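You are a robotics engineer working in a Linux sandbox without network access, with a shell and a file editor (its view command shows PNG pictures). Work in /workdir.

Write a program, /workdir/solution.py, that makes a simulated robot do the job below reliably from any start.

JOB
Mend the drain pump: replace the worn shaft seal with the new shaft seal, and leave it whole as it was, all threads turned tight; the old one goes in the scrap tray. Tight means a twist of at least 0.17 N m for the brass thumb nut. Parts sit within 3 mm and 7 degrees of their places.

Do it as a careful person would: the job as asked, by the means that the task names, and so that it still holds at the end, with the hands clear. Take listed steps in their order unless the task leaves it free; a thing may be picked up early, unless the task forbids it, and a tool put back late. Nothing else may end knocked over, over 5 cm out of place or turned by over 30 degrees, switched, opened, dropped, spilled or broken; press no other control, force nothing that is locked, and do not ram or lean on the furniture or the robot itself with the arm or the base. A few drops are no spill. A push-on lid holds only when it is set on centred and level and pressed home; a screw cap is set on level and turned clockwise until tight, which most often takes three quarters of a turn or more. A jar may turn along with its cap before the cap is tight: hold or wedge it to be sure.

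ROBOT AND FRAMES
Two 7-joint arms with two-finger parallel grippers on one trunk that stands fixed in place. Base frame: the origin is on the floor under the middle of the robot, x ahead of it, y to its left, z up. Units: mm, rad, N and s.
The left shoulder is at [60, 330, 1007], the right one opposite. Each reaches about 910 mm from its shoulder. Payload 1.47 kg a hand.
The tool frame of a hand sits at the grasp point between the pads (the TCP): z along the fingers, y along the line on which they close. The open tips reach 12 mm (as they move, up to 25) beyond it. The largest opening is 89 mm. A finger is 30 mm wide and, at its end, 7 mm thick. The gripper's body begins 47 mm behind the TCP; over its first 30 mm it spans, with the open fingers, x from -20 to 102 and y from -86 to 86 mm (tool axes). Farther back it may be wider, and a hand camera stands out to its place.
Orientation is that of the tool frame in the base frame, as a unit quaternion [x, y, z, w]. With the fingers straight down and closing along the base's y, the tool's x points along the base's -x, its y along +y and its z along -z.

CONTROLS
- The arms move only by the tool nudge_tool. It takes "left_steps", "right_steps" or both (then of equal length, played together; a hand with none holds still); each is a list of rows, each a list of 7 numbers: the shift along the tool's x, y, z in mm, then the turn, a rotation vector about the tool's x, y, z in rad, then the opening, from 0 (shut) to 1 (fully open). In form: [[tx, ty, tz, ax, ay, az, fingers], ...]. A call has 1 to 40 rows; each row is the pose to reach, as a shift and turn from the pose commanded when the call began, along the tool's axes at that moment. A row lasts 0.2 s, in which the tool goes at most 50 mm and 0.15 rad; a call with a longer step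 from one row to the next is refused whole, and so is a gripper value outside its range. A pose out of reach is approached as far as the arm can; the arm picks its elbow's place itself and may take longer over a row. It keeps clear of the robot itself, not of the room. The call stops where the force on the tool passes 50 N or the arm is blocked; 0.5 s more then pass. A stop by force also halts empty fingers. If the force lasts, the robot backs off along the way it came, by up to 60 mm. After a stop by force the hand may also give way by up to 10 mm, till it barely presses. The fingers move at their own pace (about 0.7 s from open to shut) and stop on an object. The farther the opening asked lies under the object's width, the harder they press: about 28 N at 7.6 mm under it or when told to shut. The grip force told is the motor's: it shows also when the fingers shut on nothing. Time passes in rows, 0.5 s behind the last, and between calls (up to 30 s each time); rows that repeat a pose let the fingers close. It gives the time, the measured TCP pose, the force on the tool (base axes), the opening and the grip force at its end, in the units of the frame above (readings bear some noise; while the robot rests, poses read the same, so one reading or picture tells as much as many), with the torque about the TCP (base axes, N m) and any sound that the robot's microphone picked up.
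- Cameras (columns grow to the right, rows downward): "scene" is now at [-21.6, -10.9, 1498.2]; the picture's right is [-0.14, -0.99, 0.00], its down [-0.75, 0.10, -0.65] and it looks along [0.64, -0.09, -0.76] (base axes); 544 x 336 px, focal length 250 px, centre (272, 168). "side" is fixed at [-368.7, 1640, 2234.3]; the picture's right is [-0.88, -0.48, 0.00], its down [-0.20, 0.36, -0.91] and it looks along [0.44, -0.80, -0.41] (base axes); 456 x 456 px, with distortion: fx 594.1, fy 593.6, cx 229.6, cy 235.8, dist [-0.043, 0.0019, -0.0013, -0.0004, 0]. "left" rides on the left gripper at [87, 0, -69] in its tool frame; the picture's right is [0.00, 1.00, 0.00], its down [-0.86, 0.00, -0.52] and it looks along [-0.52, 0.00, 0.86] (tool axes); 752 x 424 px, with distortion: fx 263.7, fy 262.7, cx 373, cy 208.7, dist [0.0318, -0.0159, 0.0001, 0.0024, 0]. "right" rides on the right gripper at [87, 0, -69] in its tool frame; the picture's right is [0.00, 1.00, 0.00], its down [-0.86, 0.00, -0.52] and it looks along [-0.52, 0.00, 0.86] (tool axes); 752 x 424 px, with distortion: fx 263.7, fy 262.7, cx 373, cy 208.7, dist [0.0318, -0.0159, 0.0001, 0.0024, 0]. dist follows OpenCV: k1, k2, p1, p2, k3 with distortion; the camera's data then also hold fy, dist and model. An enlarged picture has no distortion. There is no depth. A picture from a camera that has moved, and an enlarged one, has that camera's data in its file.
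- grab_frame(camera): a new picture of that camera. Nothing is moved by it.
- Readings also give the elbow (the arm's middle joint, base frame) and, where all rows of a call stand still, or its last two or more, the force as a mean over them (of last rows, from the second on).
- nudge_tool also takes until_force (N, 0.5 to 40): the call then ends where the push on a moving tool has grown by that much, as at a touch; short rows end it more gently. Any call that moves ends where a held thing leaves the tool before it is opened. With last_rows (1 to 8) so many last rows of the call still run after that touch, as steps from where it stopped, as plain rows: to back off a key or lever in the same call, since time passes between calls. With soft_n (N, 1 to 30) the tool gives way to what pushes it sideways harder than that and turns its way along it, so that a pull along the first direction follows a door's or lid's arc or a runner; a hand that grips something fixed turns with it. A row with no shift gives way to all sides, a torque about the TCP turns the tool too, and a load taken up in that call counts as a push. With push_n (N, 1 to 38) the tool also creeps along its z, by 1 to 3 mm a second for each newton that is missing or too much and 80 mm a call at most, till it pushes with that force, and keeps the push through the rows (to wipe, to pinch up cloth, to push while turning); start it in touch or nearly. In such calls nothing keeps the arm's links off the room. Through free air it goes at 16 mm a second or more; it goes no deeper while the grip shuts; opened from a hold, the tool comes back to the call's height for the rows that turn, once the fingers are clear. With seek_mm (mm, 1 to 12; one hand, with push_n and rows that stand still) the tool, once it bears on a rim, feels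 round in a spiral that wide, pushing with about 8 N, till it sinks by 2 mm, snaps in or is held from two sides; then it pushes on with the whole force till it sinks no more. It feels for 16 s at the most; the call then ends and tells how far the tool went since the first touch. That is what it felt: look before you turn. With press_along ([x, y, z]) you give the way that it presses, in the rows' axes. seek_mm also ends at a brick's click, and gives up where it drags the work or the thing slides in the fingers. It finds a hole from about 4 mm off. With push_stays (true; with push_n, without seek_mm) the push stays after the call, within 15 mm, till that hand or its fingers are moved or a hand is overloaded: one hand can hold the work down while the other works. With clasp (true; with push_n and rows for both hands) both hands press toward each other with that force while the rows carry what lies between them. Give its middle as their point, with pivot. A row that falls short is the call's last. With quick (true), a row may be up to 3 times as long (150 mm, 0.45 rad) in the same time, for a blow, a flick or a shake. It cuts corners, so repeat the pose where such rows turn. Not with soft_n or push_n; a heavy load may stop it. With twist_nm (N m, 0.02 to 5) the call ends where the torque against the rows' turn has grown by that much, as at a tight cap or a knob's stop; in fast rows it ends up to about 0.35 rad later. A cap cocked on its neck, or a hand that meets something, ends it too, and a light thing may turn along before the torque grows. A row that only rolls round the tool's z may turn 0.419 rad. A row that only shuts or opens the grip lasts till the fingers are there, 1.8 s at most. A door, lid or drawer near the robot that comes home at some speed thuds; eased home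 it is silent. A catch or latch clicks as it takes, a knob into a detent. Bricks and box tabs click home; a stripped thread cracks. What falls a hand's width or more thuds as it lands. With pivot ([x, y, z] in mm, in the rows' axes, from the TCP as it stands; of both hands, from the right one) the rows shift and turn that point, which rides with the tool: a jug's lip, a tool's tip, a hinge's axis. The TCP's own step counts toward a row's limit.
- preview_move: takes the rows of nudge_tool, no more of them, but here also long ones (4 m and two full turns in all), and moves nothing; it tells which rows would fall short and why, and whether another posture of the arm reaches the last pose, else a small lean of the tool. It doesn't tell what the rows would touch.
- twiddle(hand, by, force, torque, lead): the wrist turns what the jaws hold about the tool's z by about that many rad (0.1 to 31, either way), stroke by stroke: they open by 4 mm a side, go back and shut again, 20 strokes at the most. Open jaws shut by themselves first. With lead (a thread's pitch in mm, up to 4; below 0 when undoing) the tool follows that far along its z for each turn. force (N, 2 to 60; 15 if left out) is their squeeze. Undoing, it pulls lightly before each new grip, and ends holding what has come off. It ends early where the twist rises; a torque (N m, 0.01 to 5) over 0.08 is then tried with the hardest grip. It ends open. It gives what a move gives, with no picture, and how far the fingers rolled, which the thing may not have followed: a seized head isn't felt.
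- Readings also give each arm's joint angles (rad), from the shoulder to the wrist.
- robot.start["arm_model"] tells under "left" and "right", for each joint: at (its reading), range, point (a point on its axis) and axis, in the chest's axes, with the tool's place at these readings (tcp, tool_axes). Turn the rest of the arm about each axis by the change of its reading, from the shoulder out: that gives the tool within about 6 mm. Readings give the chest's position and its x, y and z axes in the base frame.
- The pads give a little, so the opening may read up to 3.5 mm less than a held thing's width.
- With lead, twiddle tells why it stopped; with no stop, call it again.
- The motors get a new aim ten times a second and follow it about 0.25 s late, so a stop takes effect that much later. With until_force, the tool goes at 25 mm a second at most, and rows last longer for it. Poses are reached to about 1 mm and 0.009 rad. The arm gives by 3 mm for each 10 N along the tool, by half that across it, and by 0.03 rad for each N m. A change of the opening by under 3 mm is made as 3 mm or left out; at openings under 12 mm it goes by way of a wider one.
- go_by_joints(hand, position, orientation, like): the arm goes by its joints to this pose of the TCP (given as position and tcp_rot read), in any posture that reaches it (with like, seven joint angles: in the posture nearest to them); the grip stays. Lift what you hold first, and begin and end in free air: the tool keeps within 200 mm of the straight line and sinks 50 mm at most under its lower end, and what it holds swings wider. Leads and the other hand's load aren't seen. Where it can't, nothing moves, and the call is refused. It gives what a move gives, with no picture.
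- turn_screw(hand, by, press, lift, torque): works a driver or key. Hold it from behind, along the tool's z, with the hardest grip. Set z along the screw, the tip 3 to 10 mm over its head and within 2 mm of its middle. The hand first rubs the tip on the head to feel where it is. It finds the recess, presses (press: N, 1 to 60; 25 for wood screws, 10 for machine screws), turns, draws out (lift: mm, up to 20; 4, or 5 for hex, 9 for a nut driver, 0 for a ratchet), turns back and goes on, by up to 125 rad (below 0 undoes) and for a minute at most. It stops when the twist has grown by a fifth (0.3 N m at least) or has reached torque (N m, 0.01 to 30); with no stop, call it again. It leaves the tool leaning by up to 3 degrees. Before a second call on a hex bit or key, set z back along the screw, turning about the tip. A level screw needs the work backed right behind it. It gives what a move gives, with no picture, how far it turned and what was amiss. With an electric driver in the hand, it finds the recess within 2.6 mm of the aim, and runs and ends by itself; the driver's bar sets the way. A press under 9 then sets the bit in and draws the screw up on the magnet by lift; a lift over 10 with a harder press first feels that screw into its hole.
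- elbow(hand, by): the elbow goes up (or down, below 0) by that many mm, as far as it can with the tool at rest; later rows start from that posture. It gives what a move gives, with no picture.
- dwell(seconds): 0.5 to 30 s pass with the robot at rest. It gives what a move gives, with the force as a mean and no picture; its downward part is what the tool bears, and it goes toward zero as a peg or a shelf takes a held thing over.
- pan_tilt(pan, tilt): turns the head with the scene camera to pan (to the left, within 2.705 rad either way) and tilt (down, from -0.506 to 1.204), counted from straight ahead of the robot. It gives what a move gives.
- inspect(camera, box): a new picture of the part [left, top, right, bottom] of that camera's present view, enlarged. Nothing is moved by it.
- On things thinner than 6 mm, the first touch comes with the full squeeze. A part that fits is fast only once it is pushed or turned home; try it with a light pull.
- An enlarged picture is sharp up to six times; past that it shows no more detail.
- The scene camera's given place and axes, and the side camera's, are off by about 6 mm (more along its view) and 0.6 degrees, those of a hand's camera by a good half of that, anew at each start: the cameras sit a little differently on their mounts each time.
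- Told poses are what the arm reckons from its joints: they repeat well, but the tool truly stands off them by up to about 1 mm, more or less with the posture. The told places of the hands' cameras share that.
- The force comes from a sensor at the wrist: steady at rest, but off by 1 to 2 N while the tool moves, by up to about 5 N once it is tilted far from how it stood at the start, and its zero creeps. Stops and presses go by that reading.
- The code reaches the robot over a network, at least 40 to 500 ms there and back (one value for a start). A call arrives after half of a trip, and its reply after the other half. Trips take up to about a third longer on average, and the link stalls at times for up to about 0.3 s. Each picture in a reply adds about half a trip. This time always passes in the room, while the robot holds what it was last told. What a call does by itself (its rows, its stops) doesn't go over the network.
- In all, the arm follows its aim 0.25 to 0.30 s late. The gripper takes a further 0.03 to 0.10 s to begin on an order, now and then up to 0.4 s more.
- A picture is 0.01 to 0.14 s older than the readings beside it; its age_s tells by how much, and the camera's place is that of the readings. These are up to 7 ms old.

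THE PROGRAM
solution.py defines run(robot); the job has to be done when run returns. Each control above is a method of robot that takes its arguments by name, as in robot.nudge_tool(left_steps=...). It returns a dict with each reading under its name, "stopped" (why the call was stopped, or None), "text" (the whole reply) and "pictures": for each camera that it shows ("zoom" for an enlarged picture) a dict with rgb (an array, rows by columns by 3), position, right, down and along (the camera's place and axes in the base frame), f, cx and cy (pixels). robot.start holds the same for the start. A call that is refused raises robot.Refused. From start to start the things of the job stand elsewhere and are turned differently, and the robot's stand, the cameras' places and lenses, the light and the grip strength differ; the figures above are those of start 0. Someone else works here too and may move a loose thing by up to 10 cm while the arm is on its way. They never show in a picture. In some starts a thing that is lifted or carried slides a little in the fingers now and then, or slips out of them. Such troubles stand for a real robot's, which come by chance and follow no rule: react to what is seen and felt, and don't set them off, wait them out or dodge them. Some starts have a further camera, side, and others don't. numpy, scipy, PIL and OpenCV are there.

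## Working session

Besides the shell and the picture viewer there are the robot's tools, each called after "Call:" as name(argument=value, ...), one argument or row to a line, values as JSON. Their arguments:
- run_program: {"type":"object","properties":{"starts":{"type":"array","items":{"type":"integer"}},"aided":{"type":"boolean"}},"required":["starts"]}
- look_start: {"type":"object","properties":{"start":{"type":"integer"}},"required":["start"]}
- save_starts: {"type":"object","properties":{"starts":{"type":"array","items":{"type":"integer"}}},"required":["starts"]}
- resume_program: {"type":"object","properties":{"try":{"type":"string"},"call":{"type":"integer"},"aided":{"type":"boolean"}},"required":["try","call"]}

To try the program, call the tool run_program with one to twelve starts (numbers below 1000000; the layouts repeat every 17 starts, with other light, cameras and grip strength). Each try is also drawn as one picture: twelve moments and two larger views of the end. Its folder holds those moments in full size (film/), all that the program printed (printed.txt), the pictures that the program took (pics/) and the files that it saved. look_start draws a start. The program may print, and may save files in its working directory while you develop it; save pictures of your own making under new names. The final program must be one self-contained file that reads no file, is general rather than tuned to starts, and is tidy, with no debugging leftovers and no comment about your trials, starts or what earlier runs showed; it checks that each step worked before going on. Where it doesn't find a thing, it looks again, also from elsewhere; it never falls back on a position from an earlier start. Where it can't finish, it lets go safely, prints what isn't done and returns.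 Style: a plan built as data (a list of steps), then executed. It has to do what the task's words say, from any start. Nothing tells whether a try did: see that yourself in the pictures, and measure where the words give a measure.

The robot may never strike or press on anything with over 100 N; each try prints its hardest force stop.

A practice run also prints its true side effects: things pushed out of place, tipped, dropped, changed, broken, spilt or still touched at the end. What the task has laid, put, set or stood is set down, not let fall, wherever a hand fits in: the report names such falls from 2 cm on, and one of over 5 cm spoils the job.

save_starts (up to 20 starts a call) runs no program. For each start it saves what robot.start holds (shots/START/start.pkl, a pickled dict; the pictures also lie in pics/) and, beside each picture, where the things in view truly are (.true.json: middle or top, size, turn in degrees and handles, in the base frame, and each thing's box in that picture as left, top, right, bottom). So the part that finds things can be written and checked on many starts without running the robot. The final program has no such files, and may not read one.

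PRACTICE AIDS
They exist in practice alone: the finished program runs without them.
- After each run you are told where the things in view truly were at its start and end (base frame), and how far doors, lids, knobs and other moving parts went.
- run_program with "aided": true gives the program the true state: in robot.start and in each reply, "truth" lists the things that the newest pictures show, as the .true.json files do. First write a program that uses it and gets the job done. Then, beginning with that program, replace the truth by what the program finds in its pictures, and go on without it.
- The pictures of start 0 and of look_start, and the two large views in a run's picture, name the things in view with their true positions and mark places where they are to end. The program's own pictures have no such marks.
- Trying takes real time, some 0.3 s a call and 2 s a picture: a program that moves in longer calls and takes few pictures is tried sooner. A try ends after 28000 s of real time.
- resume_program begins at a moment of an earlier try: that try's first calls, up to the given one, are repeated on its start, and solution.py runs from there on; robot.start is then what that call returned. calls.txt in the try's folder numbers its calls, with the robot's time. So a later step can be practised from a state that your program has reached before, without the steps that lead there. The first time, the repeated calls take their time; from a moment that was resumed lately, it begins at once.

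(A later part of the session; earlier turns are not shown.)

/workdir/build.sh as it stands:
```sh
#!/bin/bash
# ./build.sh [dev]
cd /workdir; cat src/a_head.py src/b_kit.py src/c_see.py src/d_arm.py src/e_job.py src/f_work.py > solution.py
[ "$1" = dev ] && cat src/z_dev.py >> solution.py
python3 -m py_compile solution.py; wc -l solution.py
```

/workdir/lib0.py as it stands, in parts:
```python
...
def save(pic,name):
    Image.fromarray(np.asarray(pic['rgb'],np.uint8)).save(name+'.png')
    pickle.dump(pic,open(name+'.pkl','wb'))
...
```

```bash
cd /workdir && sed -n 120,160p src/b_kit.py; python3 - <<'E'
from PIL import Image, ImageDraw
def mont(files,out,w=420,h=360,cols=4):
    rows=(len(files)+cols-1)//cols
    M=Image.new('RGB',(w*cols,h*rows))
    for i,f in enumerate(files):
        im=Image.open(f).convert('RGB'); im.thumbnail((w,h))
        ImageDraw.Draw(im).text((4,4),f.split('start')[1],fill=(255,0,255))
        M.paste(im,((i%cols)*w,(i//cols)*h))
    M.save(out)
mont([f'runs/035_start49/pics/{n}_zoom.png' for n in (419,448,461,479,518,521,575,583,623,626,629,636)],'tmp/m49.png')
mont([f'runs/035_start53/pics/{n}_zoom.png' for n in (335,366,421,433,481,492,537,548,608,637,648,703)],'tmp/m53.png')
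E
```

```text
                  extras=(block(4, 34, (-50, -25), (20, 8)), *[block(9, 38, stud) for stud in STUDS.values()])),
    "cap": Kind(outline_of(ring(8.85, 13), ring(8.3, 0, near_side=True)),
                [(4.5, 8.8, 0, 10), (0, 8.8, 10, 13)], is_red,
                radius=9, seat=88, mouth=98, width=18, opening=32, tips=1.8, waist=6.5, straddle=6),
    "impeller": Kind(outline_of(ring(28, 2.5), ring(11, 20), spokes(SQUARE, 4.2, (-3, 3), 20, 4),
                                spokes(VANES, 1.2, (15, 26), 14, 4), spokes(VANES, 1.2, (-15, -26), 14, 4)),
                     [(4.3, 28, 0, 3), (4.3, 11, 3, 20)], is_yellow,
                     radius=28, seat=68, mouth=97.8, width=55.8, opening=70, tips=2, waist=3,
                     period=90, straddle=12, extras=(block(28, 15),)),
    "back plate": Kind(outline_of(ring(46, 6), ring(21, 20), ring(5.8, 20), ring(46, 0, near_side=True)),
                       [(14, 46, 0, 6), (5.8, 21, 6, 20)], is_dark,
                       radius=46, seat=48, mouth=79, width=42, opening=57, tips=9, waist=13),
    **{name: Kind(SEAL, [(5.75, 12.9, 0, 12), (5.75, 13, 12, 16)], colour,
                  radius=13, seat=48, mouth=98, width=25.7, opening=42, tips=7, waist=8, straddle=16)
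       for name, colour in (("worn seal", is_brown), ("new seal", is_white_or_blue))},
}

MOTOR = outline_of(spokes(SQUARE, 78, (-72, 72), BASE_TOP, 24), ring(65.3, FLANGE_TOP))
OPEN_PUMP = outline_of(MOTOR, *[ring(2.2, STUD_TOP, stud) for stud in STUDS.values()])
PUMP_DRUM = outline_of(ring(46, 92), ring(17, PUMP_TOP), ring(12.9, PUMP_TOP))
WHOLE_PUMP = outline_of(MOTOR, PUMP_DRUM, *[ring(r, 108, stud) for stud in STUDS.values() for r in (3.25, 12.15)])

PUMP_BLOCKS = [block(1, BASE_TOP, half=(78, 78)), block(66, FLANGE_TOP), block(7, 98),
               *[block(6, STUD_TOP, stud) for stud in STUDS.values()]]
TRAY_BLOCKS = [*[block(4, TRAY_RIM, (0, y), (58, 0)) for y in (-48, 48)],
               *[block(4, TRAY_RIM, (x, 0), (0, 48)) for x in (-58, 58)]]


def distances(points, bulk):
    """The level distance from each point to each of the placed blocks."""
    x, y, yaw, half_x, half_y, radius, _ = bulk.T
    own = (points[:, :1] - x + 1j * (points[:, 1:2] - y)) * np.exp(-1j * np.radians(yaw))
    return np.hypot(np.maximum(abs(own.real) - half_x, 0), np.maximum(abs(own.imag) - half_y, 0)) - radius
```

View /workdir/tmp/m49.png

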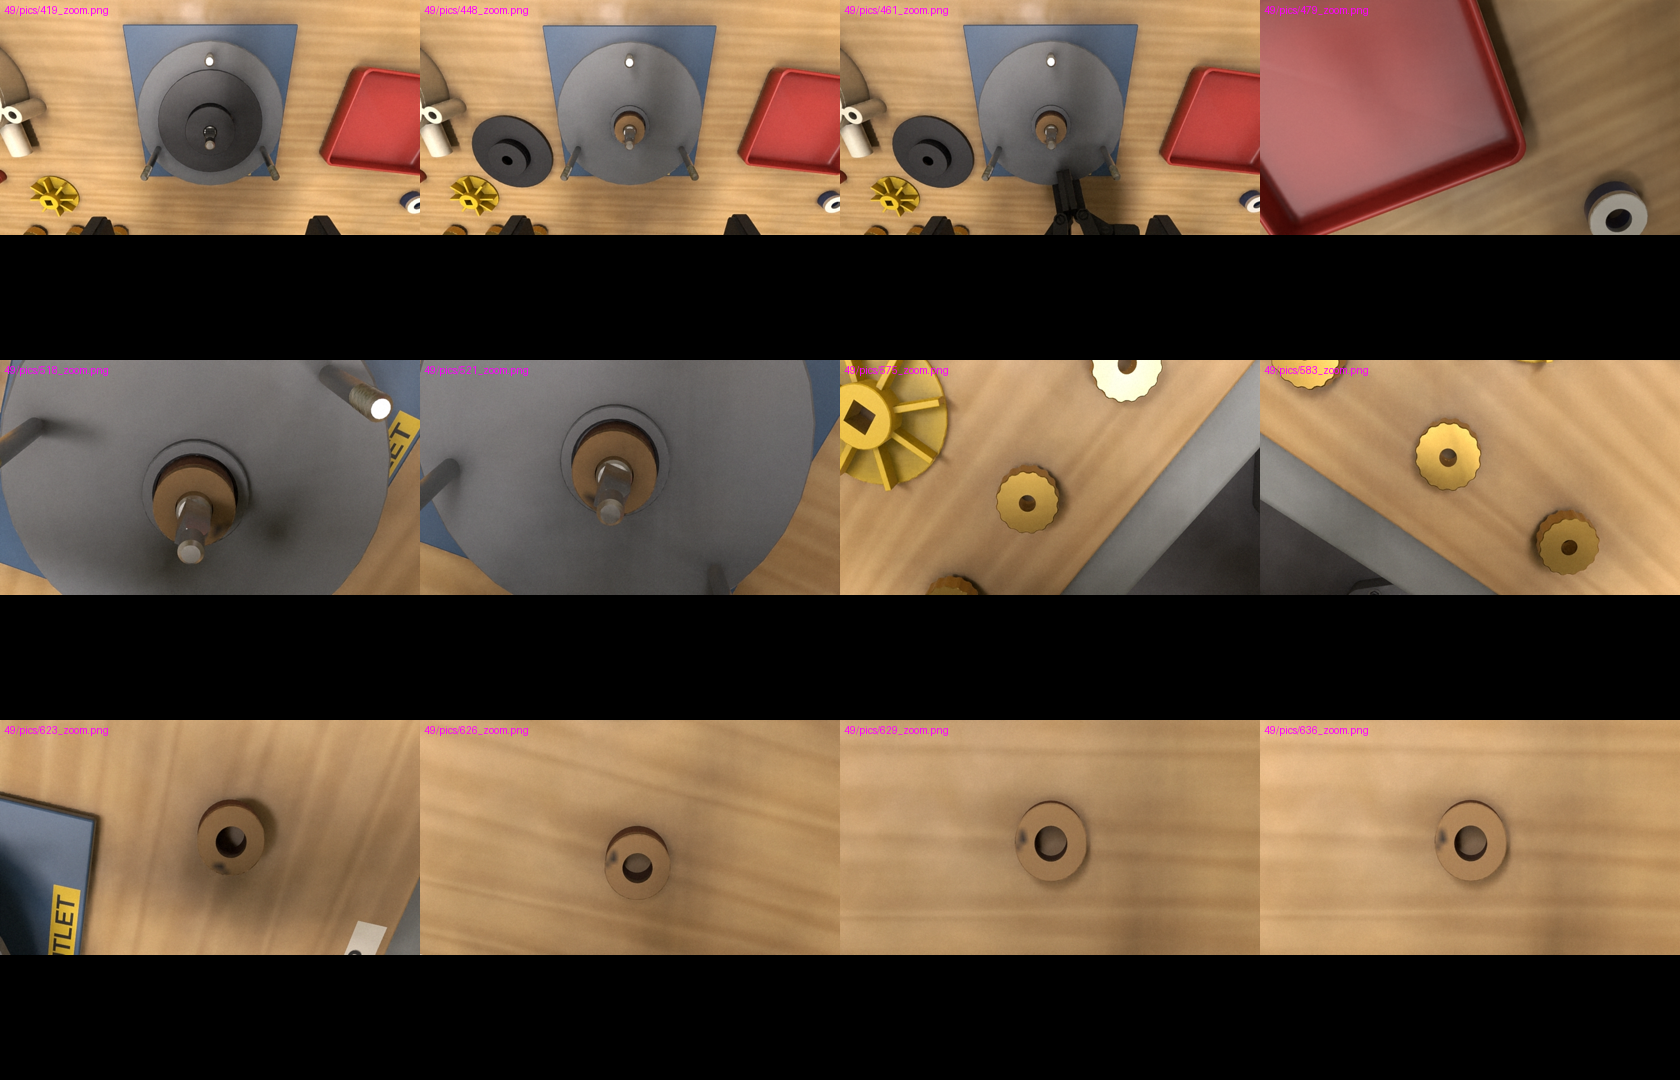

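View /workdir/tmp/m53.png

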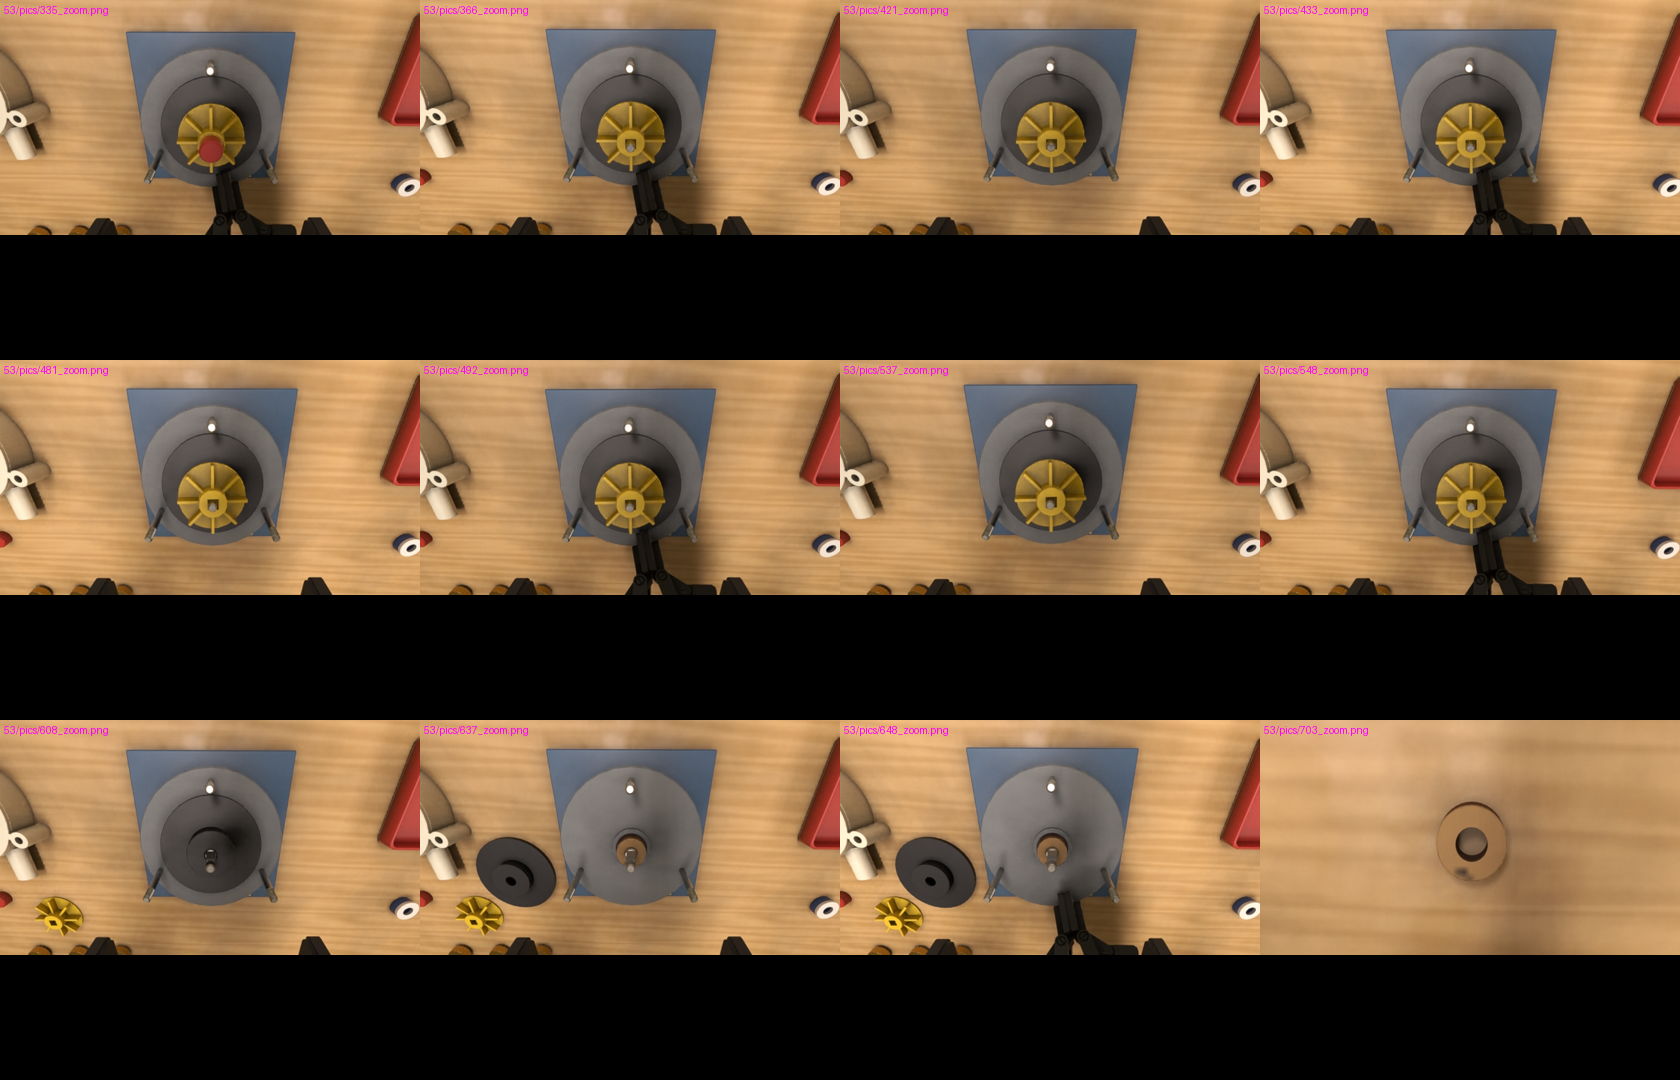

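```bash
cd /workdir && cat src/z_dev.py; ls tmp/*.py | tr '\n' ' '; python3 - <<'E'
import glob,json,re,numpy as np
from PIL import Image, ImageDraw
# last zoom picture in which the bare flange is seen = the look before the back plate goes on
M=Image.new('RGB',(420*4,300*3))
for i,s in enumerate(range(46,58)):
    fs=sorted(glob.glob(f'runs/035_start{s}/pics/*_zoom.png'),key=lambda f:int(re.findall(r'(\d+)_zoom',f)[0]))
    best=None
    for f in fs:
        im=np.array(Image.open(f).convert('RGB')).astype(float); h,w=im.shape[:2]
        c=im[int(h*.40):int(h*.68),int(w*.44):int(w*.56)]
        ring=im[int(h*.35):int(h*.45),int(w*.42):int(w*.58)].reshape(-1,3).mean(0)
        top=im[int(h*.13):int(h*.2),int(w*.33):int(w*.38)].reshape(-1,3).mean(0)
        white=(c.min(2)>150).mean()
        if top[2]>top[0]*1.05 and 0.08<white<0.45 and 70<ring.mean()<170 and abs(ring[0]-ring[2])<35: best=f
    print(s,best)
    if best:
        im=Image.open(best).convert('RGB'); w,h=im.size
        im=im.crop((int(w*.27),int(h*.2),int(w*.73),int(h*.8))).resize((420,300))
        ImageDraw.Draw(im).text((4,4),best.split('start')[1],fill=(255,0,255)); M.paste(im,((i%4)*420,(i//4)*300))
M.save('tmp/seals035.png')
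E
```

```text
# ================= development logging (not part of the final program)
import traceback as _tb
np.set_printoptions(precision=2, suppress=True, linewidth=250)
_LOG = open("log.txt", "w"); _STATES = open("states.txt", "w"); _T = {"t": 0, "n": 0, "truth": None}
def _log(*a): print("%7.1f" % _T["t"], *a, file=_LOG, flush=True)
def _fmt(x):
    if isinstance(x, Place): return "Place(%s,%.2f)" % (x.foot, x.yaw)
    if isinstance(x, Arm): return x.side
    if isinstance(x, Pose): return "Pose(%s,lean %.0f to %.0f)" % (x.middle, x.lean, bearing(x.axis))
    if isinstance(x, (View, Kind)): return "-"
    if isinstance(x, (list, tuple)): return "(" + ",".join(_fmt(i) for i in x[:3]) + ",..%d" % len(x) * (len(x) > 3) + ")"
    if isinstance(x, (float, np.floating)): return "%.2f" % x
    return str(x)
_call = Arm.call
def _logged_call(self, control, **k):
    r = _call(self, control, **k); _T["t"] = r.get("time", _T["t"]); _T["n"] += 1
    if control in ("grab_frame", "inspect"):
        _log("  #%d" % _T["n"], control, self.side, "tcp", self.position, "mount", self.mount, k.get("box", ""))
        if control == "grab_frame" and "truth" in r:
            _log("  TRUTH", "; ".join("%s %s y%g t%g" % (t["name"].replace("brass thumb ", "").replace("shaft ", ""), [int(c) for c in t["centre"]], t["yaw"], t.get("tilt", 0)) for t in r["truth"] if "centre" in t and "board" not in t["name"] and "leaflet" not in t["name"]))
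    else:
        rows = k.get(self.side + "_steps", [[0] * 7]); o = {a: _fmt(b) for a, b in k.items() if "steps" not in a} if control == "nudge_tool" else control
        _log("  #%d" % _T["n"], self.side[0], len(rows), np.array(rows[-1]), o or "", "p", self.position, "F", self.force - self.tare, "Tz", self.reading("ft_torque")[2], "w", self.width, "ff", self.reading("finger_force"), "RF %.0f" % r["right_contact_force"][2], "roll %.0f" % self.roll, "q", np.degrees(self.reading("joint angles")[:6]).round().astype(int), (r["stopped"] or "")[:75], *[l for l in r["text"].splitlines() if l.startswith("heard")])
    return r
Arm.call = _logged_call
def _wrap(owner, name):
    f = owner[name] if isinstance(owner, dict) else getattr(owner, name)
    def g(*a, **k):
        tag = name + " " + " ".join(_fmt(x) for x in a[1:] if not isinstance(x, np.ndarray) or x.size < 7)
        if not isinstance(owner, dict) and name not in ("stance", "sits_true", "nut_stroke", "lean", "free_spot", "best_hold"): _log(">", tag)
        r = f(*a, **k)
        if r is not None: _log("<", tag, "=", _fmt(r))
        if name == "locate_pump": _log("< pump", _fmt(a[0].pump))
        return r
    g.__name__ = name
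    owner.__setitem__(name, g) if isinstance(owner, dict) else setattr(owner, name, g)
for _n in ("spot_upright", "spot_pose", "colour_share", "sightings", "spot_pump", "spot_tray", "calibrate"): _wrap(globals(), _n)
for _n in "locate_pump find seek examine best_hold stand_up sits_true grip set_down offer touch_top pin unpin nut_stroke lean free_spot press_home".split(): _wrap(Job, _n)
_fit = fit
def fit(view, outline, place, *a, **k):
    r = _fit(view, outline, place, *a, **k)
    who = _tb.extract_stack(limit=2)[0].name
    if who in ("sits_true", "locate_pump", "survey"): _log("< fit", who, "from", _fmt(place), "by", r[0].foot - place.foot, "%.2f share %.2f" % (r[0].yaw - place.yaw, r[1]))
    return r
_attempt = attempt
def attempt(job, action, *arguments):
    _log("STEP", describe((action, *arguments)), "call", _T["n"])
    _P = lambda p: p and (p.foot.round(2).tolist(), round(float(p.yaw), 2))
    print(_T["n"], dict(step=describe((action, *arguments)), pump=_P(job.pump), tray=_P(job.tray), fitted=sorted(job.fitted), pinned=job.pinned, loose={k: _P(v) for k, v in job.loose.items()},
          last_seen={k: np.round(v, 1).tolist() for k, v in job.last_seen.items()}, mounts=[a.mount.round(3).tolist() for a in (job.left, job.right)],
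          aims=[(a.aim.round(2).tolist(), a.aim_rotation.as_quat().round(5).tolist(), float(a.jaws), a.tare.tolist()) for a in (job.left, job.right)]), file=_STATES, flush=True)
    def logged(job, *a):
        try: action(job, *a)
        except Exception as e:
            _log("TROUBLE", repr(e)[:300], "at", [(f.name, f.lineno) for f in _tb.extract_tb(e.__traceback__) if f.name not in ("g", "logged")]); raise
    logged.__name__ = action.__name__
    return _attempt(job, logged, *arguments)
tmp/bh.py tmp/bh2.py tmp/bh3.py tmp/c1.py tmp/c40.py tmp/c41.py tmp/c42.py tmp/c43.py tmp/cc.py tmp/cc2.py tmp/cc3.py tmp/cc4.py tmp/clean_v1.py tmp/clean_v2.py tmp/col.py tmp/dm.py tmp/ed.py tmp/ex.py tmp/fl.py tmp/lg.py tmp/lp.py tmp/lp2.py tmp/lp3.py tmp/lp4.py tmp/mock.py tmp/nuts.py tmp/nuts2.py tmp/p1.py tmp/p30.py tmp/p31.py tmp/p32.py tmp/p33.py tmp/p34.py tmp/p35.py tmp/p36.py tmp/p37.py tmp/p38.py tmp/p39.py tmp/p40.py tmp/p41.py tmp/p42.py tmp/p43.py tmp/p44.py tmp/p45.py tmp/p46.py tmp/p47.py tmp/p48.py tmp/p49.py tmp/p50.py tmp/p51.py tmp/p52.py tmp/p53.py tmp/pose.py tmp/pose2.py tmp/pull.py tmp/sk.py tmp/sk2.py tmp/sk3.py tmp/sk4.py tmp/sm.py tmp/sn.py tmp/sp.py tmp/st1.py tmp/v1.py tmp/v2.py tmp/v3.py tmp/v4.py tmp/v5.py tmp/v6.py tmp/vl.py tmp/xa.py tmp/xb.py tmp/xc.py tmp/xd.py tmp/xd2.py tmp/xd3.py tmp/xd4.py tmp/xdrop.py tmp/xe.py tmp/xr.py tmp/xs.py 46 runs/035_start46/pics/769_zoom.png
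47 None
48 None
49 runs/035_start49/pics/762_zoom.png
50 runs/035_start50/pics/1029_zoom.png
51 None
52 None
53 None
54 None
55 runs/035_start55/pics/881_zoom.png
56 runs/035_start56/pics/862_zoom.png
57 None
```

View /workdir/tmp/seals035.png

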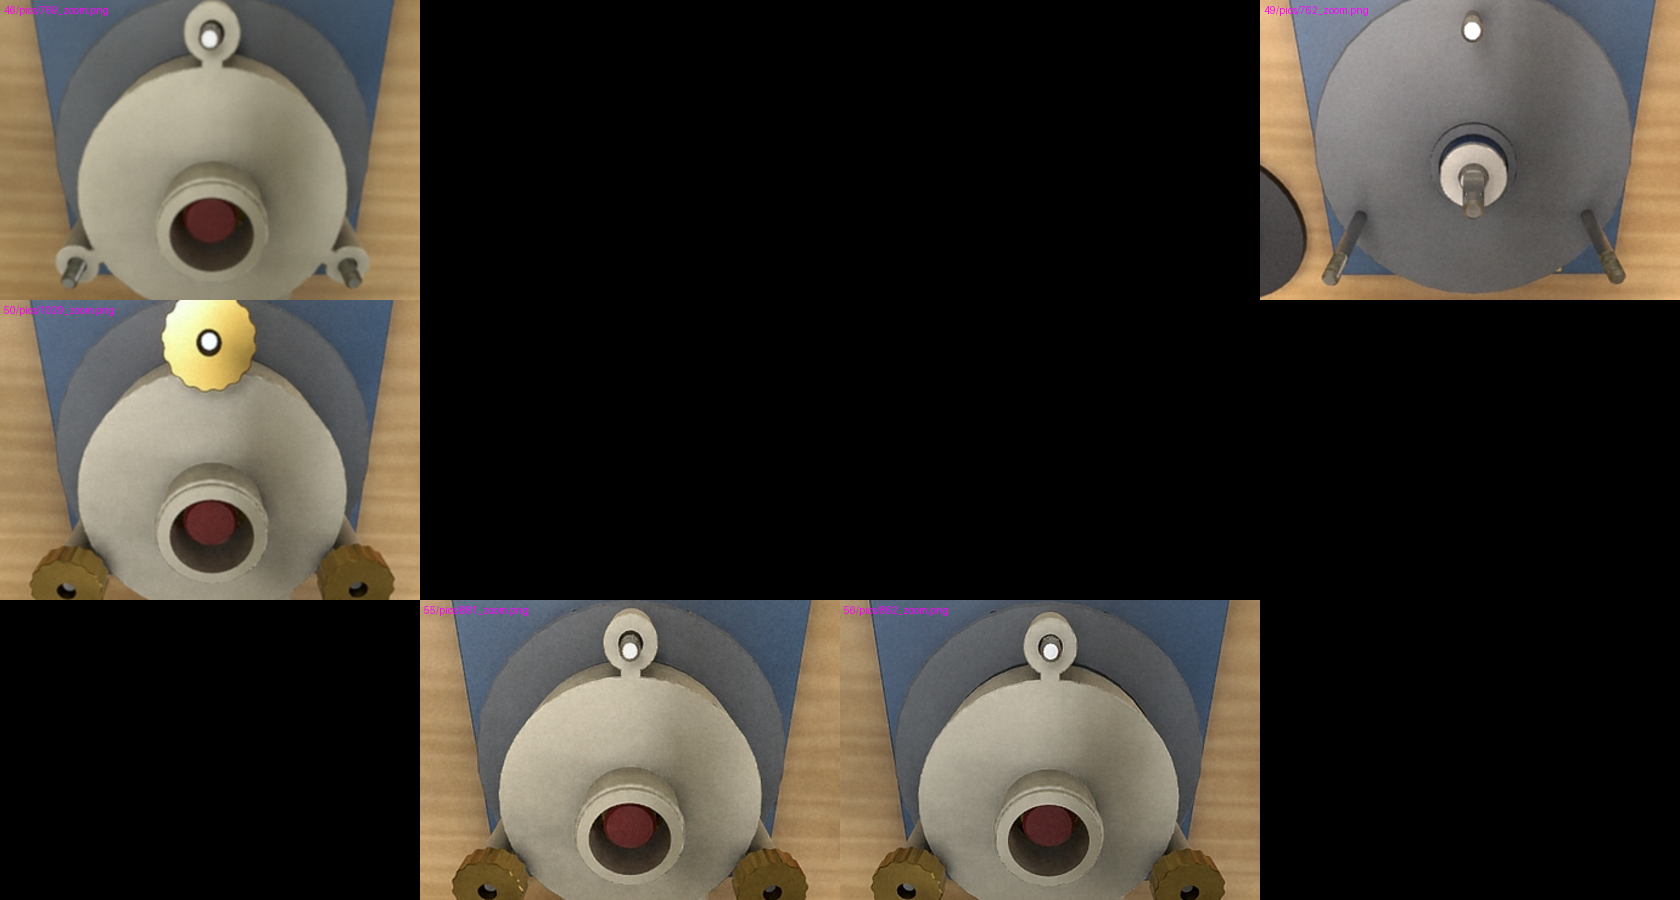

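```bash
cd /workdir && cat > tmp/seals.py <<'E'
import glob,re,sys,numpy as np
from PIL import Image, ImageDraw
run=sys.argv[1]; dirs=sorted(glob.glob(f'runs/{run}_start*'))
M=Image.new('RGB',(360*4,260*3))
for i,d in enumerate(dirs):
    fs=sorted(glob.glob(f'{d}/pics/*_zoom.png'),key=lambda f:int(re.findall(r'(\d+)_zoom',f)[0]))
    for f in fs[-25::-1]:
        im=np.array(Image.open(f).convert('RGB')).astype(float); h,w=im.shape[:2]
        m=lambda a,b,c,e: im[int(h*a):int(h*b),int(w*c):int(w*e)].reshape(-1,3).mean(0)
        inner,outer,top=m(.48,.56,.40,.43),m(.48,.56,.345,.365),m(.15,.19,.33,.37)
        if top[2]>top[0] and abs(inner.mean()/outer.mean()-1)<.2 and abs(inner[0]-inner[2])<30: break
    im=Image.open(f).convert('RGB'); w,h=im.size
    im=im.crop((int(w*.27),int(h*.2),int(w*.73),int(h*.8))).resize((360,260))
    ImageDraw.Draw(im).text((4,4),f.split('start')[1],fill=(255,0,255)); M.paste(im,((i%4)*360,(i//4)*260))
M.save('tmp/seals.png')
E
python3 tmp/seals.py 035; cat tmp/xr.py; cat tmp/lg.py | head -30; sed -n 1,20p src/e_job.py
```

```text
# ---- practice only: rebuilds the job's state at a resumed moment
def revive(robot, s):
    robot.start.setdefault("arm_model", {"left": {"point": [[60, 330, 0]]}, "right": {"point": [[60, -330, 0]]}})
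    job = Job(robot); P = lambda p: p and Place(np.array(p[0], float), p[1])
    job.pump, job.tray, job.fitted, job.pinned = P(s["pump"]), P(s["tray"]), set(s["fitted"]), s["pinned"]
    job.loose.update({k: P(v) for k, v in s["loose"].items()})
    job.last_seen.update({k: np.array(v) for k, v in s.get("last_seen", {}).items()})
    for a, m, aim in zip((job.left, job.right), s["mounts"], s.get("aims", (None, None))):
        a.mount = np.array(m, float)
        if aim: a.aim, a.aim_rotation, a.jaws, a.tare = np.array(aim[0]), Rotation.from_quat(aim[1]), aim[2], np.array(aim[3])
    return job
import sys,re
# lg.py run start "step words" [occurrence] : prints the log of a step compactly
run,st,step=sys.argv[1:4]; occ=int(sys.argv[4]) if len(sys.argv)>4 else 0
L=open(f'/workdir/runs/{run}_start{st}/log.txt').read().splitlines()
idx=[i for i,l in enumerate(L) if 'STEP' in l]+[len(L)]
hits=[k for k,i in enumerate(idx[:-1]) if step in L[i]]
k=hits[occ]
for l in L[idx[k]:idx[k+1]]:
    if 'TRUTH' in l or 'unpin' in l or 'grab_frame' in l or 'inspect' in l: continue
    l=re.sub(r'\s+',' ',l); l=l.replace("{'until_force': ","{u").replace("{'twist_nm': ","{tw").replace("stopped in row","STOP").replace('(left hand): ','').replace('-0. ','0 ').replace(' 0. ',' 0 ').replace(' 0. ',' 0 ').replace('the force on the tool','F').replace('[ ','[').replace(' ]',']')
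    l=re.sub(r' ff [\d.]+','',l)
    print(l[:175])

# ---------------------------------------------------------------- the job

BENCH_HEIGHTS = range(695, 790, 15)
FIRST_LOOKS = [(640, 60), (640, 220), (620, -100), (500, 60)]
SWEEP = [(-20, -170), (-140, -190), (-140, -20), (-20, 170), (-140, 190),
         (10, -310), (-150, -330), (10, 310), (-150, 330), (60, 0)]
PARKING = {"left nut": (-175, 135), "right nut": (-175, 195), "far nut": (-175, 255), "cover": (30, 255),
           "cap": (-80, 270), "impeller": (-110, 205), "back plate": (-40, 140)}
HAND_OVER_X = -135
CLEARANCE = 10.0
TILTS = (0, 5, 10, 15, 20, 25)
# Tilt of the hand and half of its stroke on a nut: the farther off the nut, the shorter the stroke.
STROKES = [(0, ROLL_LIMIT), (10, 65), (12, 58), (15, 50), (15, 42), (20, 42), (20, 32), (25, 28)]
LIGHT_PULL, HARD_PULL, HOLD_DOWN = 12.0, 29.0, 26.0
SEATED_TWIST, LEAST_TWIST, FULL_TWIST = 0.15, 0.2, 0.27   # N m
TIGHTENING_STEP = 12.0


class Job:
```

View /workdir/tmp/seals.png

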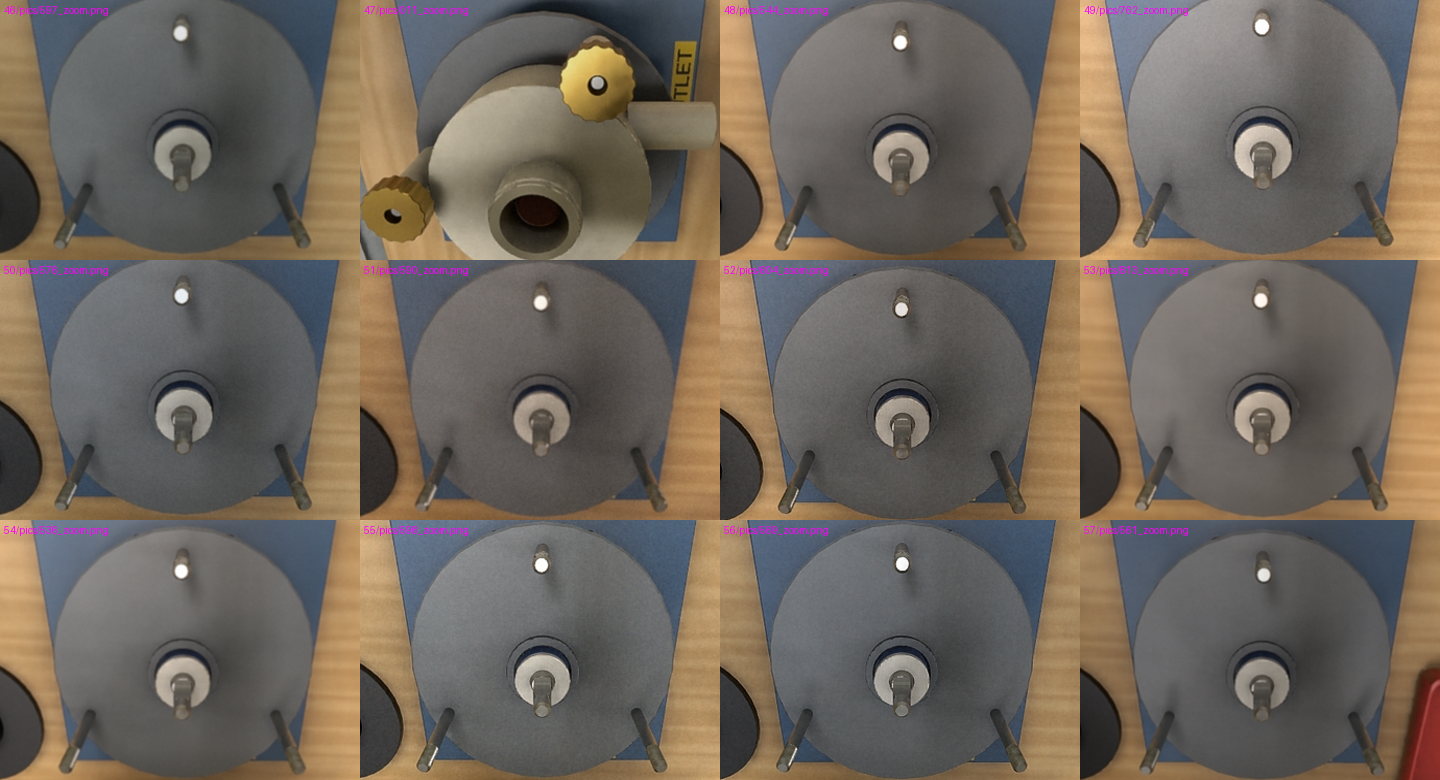

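```bash
cd /workdir && python3 - <<'E'
import glob,re
from PIL import Image, ImageDraw
fs=sorted(glob.glob('runs/035_start47/pics/*_zoom.png'),key=lambda f:int(re.findall(r'(\d+)_zoom',f)[0]))[-28:-22]
M=Image.new('RGB',(420*3,240*2))
for i,f in enumerate(fs):
    im=Image.open(f).convert('RGB'); im.thumbnail((420,240)); ImageDraw.Draw(im).text((4,4),f.split('start')[1],fill=(255,0,255)); M.paste(im,((i%3)*420,(i//3)*240))
M.save('tmp/m47.png')
E
./build.sh dev && printf '\nPLAN = PLAN[:12]\n' >> solution.py
```

```text
1741 solution.py
```

View /workdir/tmp/m47.png

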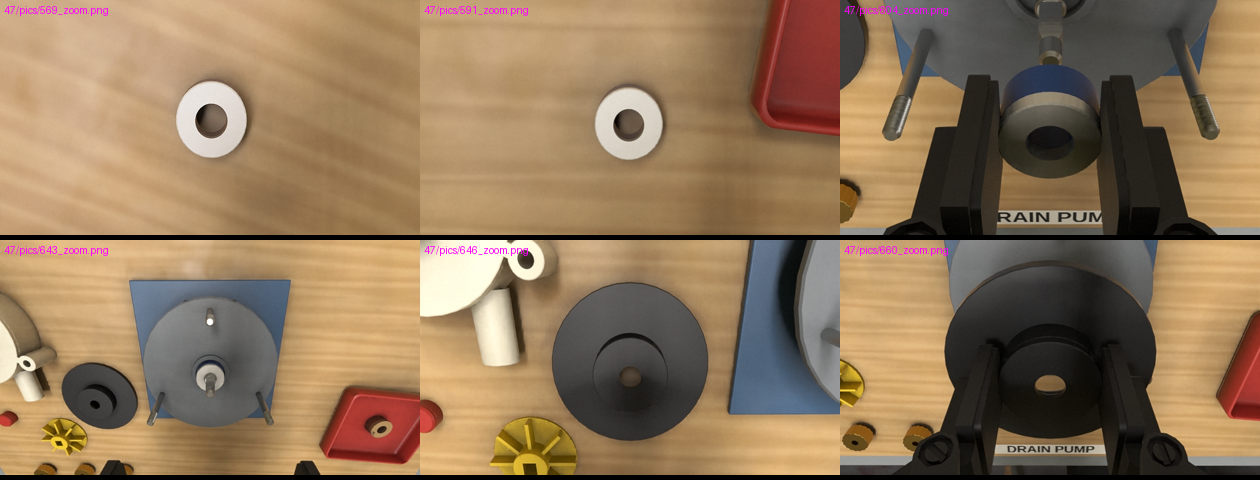

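Call:
run_program(
  starts=[49,53],
  aided=true,
)

```text
start 49: the program ran to its end; ended at 706 s after 463 calls; force stops 0; side effects: none; picture: runs/036_start49/film.png
truly, at the start (base frame, mm): new shaft seal middle [599.0, -188.0, 748.0], turned 72.0 degrees; back plate middle [715.0, 80.0, 798.0], turned -90.0 degrees; pump cover middle [711.0, 80.0, 824.0], turned -90.0 degrees; brass thumb nut middle [770.0, 80.0, 840.0], turned -90.0 degrees; brass thumb nut middle [692.0, 130.0, 840.0], turned -90.0 degrees; brass thumb nut middle [692.0, 30.0, 840.0], turned -90.0 degrees; scrap tray top [704.0, -113.0, 744.0], turned 83.0 degrees; scrap tray middle [704.0, -113.0, 752.0], turned 83.0 degrees; pump kit board middle [670.0, 80.0, 735.0], turned -90.0 degrees; pump motor middle [715.0, 80.0, 792.0], turned -90.0 degrees
truly, at the end (base frame, mm): new shaft seal middle [599.0, -188.0, 748.0], turned 72.0 degrees; back plate middle [664.0, 219.0, 750.0], turned -90.0 degrees; impeller middle [606.0, 284.0, 750.0], turned -90.0 degrees; pump cover middle [741.0, 315.0, 770.0], turned -90.0 degrees; impeller cap middle [635.0, 350.0, 746.0], turned -91.0 degrees; brass thumb nut middle [539.0, 334.0, 748.0], turned 47.0 degrees; brass thumb nut middle [541.0, 215.0, 748.0], turned -133.0 degrees; brass thumb nut middle [541.0, 274.0, 748.0], turned -118.0 degrees; worn shaft seal middle [581.0, -1.0, 748.0], turned -90.0 degrees; scrap tray top [704.0, -113.0, 744.0], turned 83.0 degrees; pump kit board middle [670.0, 80.0, 735.0], turned -90.0 degrees; pump motor middle [716.0, 80.0, 792.0], turned -90.0 degrees; scrap tray middle [704.0, -113.0, 752.0], turned 83.0 degrees; leaflet middle [999.0, 144.0, 863.0], turned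 -82.0 degrees
The pump is mended.

start 53: the program ran to its end; ended at 960 s after 612 calls; force stops 0; side effects: none; picture: runs/036_start53/film.png
truly, at the start (base frame, mm): new shaft seal middle [577.0, -270.0, 748.0], turned -101.0 degrees; back plate middle [665.0, -20.0, 798.0], turned -90.0 degrees; pump cover middle [660.0, -20.0, 824.0], turned -90.0 degrees; brass thumb nut middle [720.0, -20.0, 840.0], turned -90.0 degrees; brass thumb nut middle [642.0, 30.0, 840.0], turned -90.0 degrees; brass thumb nut middle [642.0, -70.0, 840.0], turned -90.0 degrees; scrap tray top [710.0, -265.0, 744.0], turned -90.0 degrees; pump kit board middle [620.0, -20.0, 735.0], turned -90.0 degrees; pump motor middle [665.0, -20.0, 792.0], turned -90.0 degrees; scrap tray middle [710.0, -265.0, 752.0], turned -90.0 degrees
truly, at the end (base frame, mm): new shaft seal middle [578.0, -269.0, 748.0], turned -101.0 degrees; back plate middle [617.0, 120.0, 750.0], turned -90.0 degrees; impeller middle [557.0, 184.0, 750.0], turned -90.0 degrees; pump cover middle [689.0, 214.0, 770.0], turned -89.0 degrees; impeller cap middle [584.0, 250.0, 746.0], turned -90.0 degrees; brass thumb nut middle [491.0, 235.0, 748.0], turned -5.0 degrees; brass thumb nut middle [492.0, 115.0, 748.0], turned -120.0 degrees; brass thumb nut middle [489.0, 175.0, 748.0], turned -86.0 degrees; worn shaft seal middle [534.0, -1.0, 748.0], turned -90.0 degrees; scrap tray top [711.0, -264.0, 744.0], turned -90.0 degrees; pump kit board middle [621.0, -19.0, 735.0], turned -90.0 degrees; pump motor middle [668.0, -19.0, 792.0], turned -90.0 degrees; scrap tray middle [711.0, -264.0, 752.0], turned -90.0 degrees; leaflet middle [946.0, -24.0, 863.0], turned -99.0 degrees
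take off impeller: the impeller does not come off
take off impeller: the impeller does not come off
The pump is mended.
```

```bash
cd /workdir && ./build.sh && cmp solution.py tmp/clean_v2.py && echo restored; python3 tmp/lg.py 036 53 "take off impeller" 0 | cut -c1-165
```

```text
1682 solution.py
restored
 572.3 STEP take off impeller call 351
 572.3 > locate_pump 
 575.4 #352 l 8 [64.29 269.83 -32.95 0 0 0 1.] p [648.6 -19.7 924.] F [0.16 -0.05 0.15] Tz 0.01 w 88.8 RF 0 roll 23 q [43 52 -26 50 20 81] 
 575.4 < fit locate_pump from Place([664.48 -19.67 740.1],0.43) by [0.24 -0.14 0] -0.03 share 0.53
 575.4 < pump Place([664.72 -19.81 740.1],0.40)
 575.4 < lean [664.72 -19.81 808.1] 893.10 55.80 = 0
 575.4 > grip left impeller Place([664.72 -19.81 808.1],0.40) 180.40 0
 577.2 #355 l 2 [15.8 0.24 32.97 0 0 0 0.79] p [664.2 -19.7 890.8] F [0.16 0.05 0.35] Tz 0.0 w 70.0 RF 0 roll 23 q [41 57 -25 46 21 80] 
 578.3 #356 l 2 [0.17 0.08 33.1 0 0 0 0.79] p [664.8 -19.1 856.8] F [0.16 0.05 -0.05] Tz 0.0 w 70.0 RF 1 roll 22 q [41 58 -24 50 21 75] 
 579.5 #357 l 3 [0. 0 0 0 0 0 0.79] p [664.4 -19.7 858.] F [0.16 -0.02 0.19] Tz 0.0 w 70.0 RF 0 roll 22 q [41 58 -24 50 21 75] 
 581.6 #358 l 7 [-0.08 0.28 25.63 0 0 0 0.79] {u'6'} p [664. -20.8 832.] F [0.2 0.07 -0.04] Tz 0.01 w 70.0 RF 1 roll 22 q [42 59 -24 53 21 72] 
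 583.1 #359 l 3 [0. 0 0 0 0 0 0.] p [664.5 -19.6 832.4] F [0.25 0.66 0.06] Tz 0.03 w 55.4 RF 0 roll 22 q [42 59 -24 53 21 72] 
 583.1 < grip left impeller Place([664.72 -19.81 808.1],0.40) 180.40 0 = True
 584.3 #360 r 3 [2.59 0 3.68 0 0 0 0] p [603.5 -36.5 816.7] F [-3.25 -1.7 7.43] Tz 0.08 w 0.0 RF 8 roll 147 q [51 30 -25 124 -15 -8] 
 585.6 #361 r 3 [3.61 -0.27 2.96 0 0 0 0] p [603.5 -36.6 816.7] F [-4.14 -1.94 12.58] Tz 0.05 w 0.0 RF 13 roll 147 q [51 31 -25 124 -15 -8] 
 586.9 #362 r 3 [3.88 -0.26 2.78 0 0 0 0] p [603.3 -36.7 816.6] F [-5.52 -2.84 18.98] Tz 0.03 w 0.0 RF 19 roll 147 q [52 31 -25 124 -15 -9] 
 588.1 #363 r 3 [3.99 -0.55 2.7 0 0 0 0] p [603.2 -36.8 816.6] F [-6.2 -3.37 24.74] Tz 0.04 w 0.0 RF 26 roll 146 q [52 31 -26 124 -15 -10] 
 589.4 #364 r 3 [2.02 -0.73 -0.19 0 0 0 0] p [603.1 -36.8 816.6] F [-4.53 -2.23 25.53] Tz 0.05 w 0.0 RF 26 roll 146 q [52 31 -26 125 -14 -10] 
 590.7 #365 l 3 [0.99 -0.04 -4.5 0 0 0 0] p [664.6 -19.6 832.4] F [0.78 0.11 -6.93] Tz 0.01 w 55.4 RF 26 roll 22 q [42 59 -25 52 22 72] 
 592.0 #366 l 3 [0.28 -0.04 -4.5 0 0 0 0] p [664.6 -19.6 832.5] F [2.26 -1.63 -16.71] Tz 0.0 w 55.4 RF 26 roll 22 q [42 60 -25 52 22 73] 
 593.2 #367 l 3 [0.8 0.57 -4.5 0 0 0 0] p [664.7 -19.5 832.9] F [0.77 -1.43 -18.3] Tz 0.01 w 55.4 RF 26 roll 22 q [41 60 -25 51 22 74] 
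 594.5 #368 l 3 [0.27 0.5 -4.5 0 0 0 0] p [664.5 -19.3 835.] F [-1.13 -1.85 -19.11] Tz 0.01 w 55.4 RF 26 roll 22 q [41 60 -25 50 22 74] 
 595.8 #369 l 3 [-0.39 0.64 -4.5 0 0 0 0] p [664.6 -19.3 835.1] F [0.82 -2.53 -19.79] Tz 0.0 w 55.4 RF 26 roll 22 q [41 61 -25 49 22 75] 
 597.0 #370 l 3 [0.29 0.88 -4.5 0 0 0 0] p [664.6 -19.4 835.2] F [2.86 -2.88 -20.2] Tz -0.01 w 55.4 RF 26 roll 23 q [41 61 -25 48 22 76] 
 598.3 #371 l 3 [1. 1.01 -4.5 0 0 0 0] p [664.6 -19.5 835.5] F [2.62 -2.18 -19.85] Tz -0.01 w 55.4 RF 26 roll 23 q [41 62 -25 47 22 77] 
 600.0 #372 l 3 [0.92 0.76 -4.5 0 0 0 0] p [665.2 -19.8 835.8] F [2.2 -0.37 -18.87] Tz -0.01 w 55.4 RF 1 roll 23 q [40 63 -24 45 21 78] STOP 3 the arm was blocked; t
 601.3 #373 l 3 [0. 0 0 0 0 0 0.] p [665.2 -19.8 835.8] F [-2.23 1.18 -6.44] Tz -0.01 w 55.4 RF 0 roll 23 q [40 63 -24 45 21 78] 
 603.1 #374 l 1 [0 0 0 0 0 0 0] elbow p [665.1 -19.8 835.8] F [3.2 2.17 -1.54] Tz 0.01 w 55.4 RF 1 roll 12 q [52 83 -90 41 84 97] 
 604.4 #375 r 3 [2.47 0.08 3.76 0 0 0 0] p [603.5 -36.6 816.6] F [-3.36 -1.67 7.57] Tz 0.04 w 0.0 RF 8 roll 146 q [52 31 -26 125 -15 -11] 
 605.7 #376 r 3 [3.64 -0.25 2.94 0 0 0 0] p [603.5 -36.5 816.6] F [-4.78 -3.03 13.03] Tz 0.05 w 0.0 RF 13 roll 146 q [53 31 -27 125 -15 -11] 
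 606.9 #377 r 3 [4. -0.62 2.69 0 0 0 0] p [603.4 -36.6 816.6] F [-5.9 -3.45 19.83] Tz 0.05 w 0.0 RF 20 roll 145 q [53 32 -27 125 -15 -12] 
 608.3 #378 r 3 [3.81 -0.76 2.35 0 0 0 0] p [603.2 -36.8 816.5] F [-5.47 -2.42 24.3] Tz 0.03 w 0.0 RF 25 roll 145 q [53 32 -27 125 -15 -13] 
 609.5 #379 r 3 [2.02 -0.41 -0.03 0 0 0 0] p [603.1 -36.8 816.5] F [-4.09 -2.33 25.25] Tz 0.04 w 0.0 RF 26 roll 145 q [54 32 -28 125 -14 -13] 
 610.8 #380 l 3 [1.38 -0.64 -4.53 0 0 0 0] p [665.1 -19.8 835.8] F [-0.37 0.79 -9.19] Tz -0.03 w 55.4 RF 26 roll 12 q [52 83 -90 40 84 97] 
 612.1 #381 l 3 [-0.25 -0.38 -4.49 0 0 0 0] p [665.2 -19.8 835.8] F [-0.67 -2.48 -19.22] Tz -0.01 w 55.4 RF 26 roll 12 q [52 82 -89 39 84 98] 
 613.4 #382 l 3 [-0.37 0.77 -4.51 0 0 0 0] p [665.3 -19.8 835.9] F [1.4 -2.61 -20.3] Tz -0.03 w 55.4 RF 26 roll 12 q [51 82 -89 39 83 98] 
 614.7 #383 l 3 [0.36 0.82 -4.53 0 0 0 0] p [665.3 -19.9 836.] F [3.43 -3.37 -20.68] Tz -0.04 w 55.4 RF 26 roll 13 q [50 82 -89 37 83 98] 
 615.9 #384 l 3 [1.07 1.09 -4.56 0 0 0 0] p [665.5 -20. 836.1] F [-0.15 -3.32 -19.15] Tz -0.02 w 55.4 RF 26 roll 14 q [48 82 -89 34 83 99] 
 617.2 #385 l 3 [-0.19 1.06 -4.52 0 0 0 0] p [665.6 -20.1 836.2] F [1.4 -1.63 -18.79] Tz -0.03 w 55.4 RF 26 roll 16 q [47 82 -89 31 83 99] 
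 618.5 #386 l 3 [0.36 0.47 -4.52 0 0 0 0] p [665.6 -20.2 836.2] F [4.66 -3.22 -19.28] Tz -0.05 w 55.4 RF 26 roll 16 q [46 82 -89 30 83 99] 
 620.3 #387 l 3 [1.37 1.04 -4.56 0 0 0 0] p [666.4 -20.3 836.2] F [4.71 -2.8 -17.93] Tz 0.01 w 55.4 RF 1 roll 21 q [39 82 -86 17 83 100] STOP 3 the arm was blocked; 
 621.5 #388 l 3 [0. 0 0 0 0 0 0.] p [666.4 -20.3 836.2] F [1.57 -1.42 -2.12] Tz 0.0 w 55.4 RF 1 roll 21 q [39 82 -86 18 83 100] 
 623.9 #389 l 1 [0 0 0 0 0 0 0] elbow p [666.4 -20.2 836.1] F [3. -2.23 -1.44] Tz 0.0 w 55.4 RF 1 roll 22 q [38 85 -107 16 103 103] 
 625.2 #390 l 3 [1.16 0.9 2.19 0 0 0 0] p [666.4 -20.3 836.1] F [-1.7 0.38 2.69] Tz 0.02 w 55.4 RF 0 roll 21 q [39 85 -107 18 103 104] 
 626.5 #391 l 3 [-1.16 -0.8 -2.2 0 0 0 0] p [666.4 -20.2 836.1] F [3.62 -2.07 -0.91] Tz -0.02 w 55.4 RF 0 roll 19 q [42 86 -107 25 103 105] 
 628.0 #392 l 3 [0. 0 0 0 0 0 0.79] p [665.5 -20.2 836.2] F [0.68 -0.38 -0.08] Tz 0.0 w 70.3 RF 0 roll 18 q [43 86 -108 26 103 105] 
 629.4 #393 l 3 [-11.44 -7.83 -54.16 -0.05 0 0 0.79] p [657.3 -15.3 891.4] F [0.3 -0.03 -0.14] Tz 0.01 w 70.3 RF 0 roll 13 q [48 84 -112 37 105 111] 
 629.4 TROUBLE Trouble('the impeller does not come off') at [('take_off', 1500), ('draw_up', 1203)]
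```

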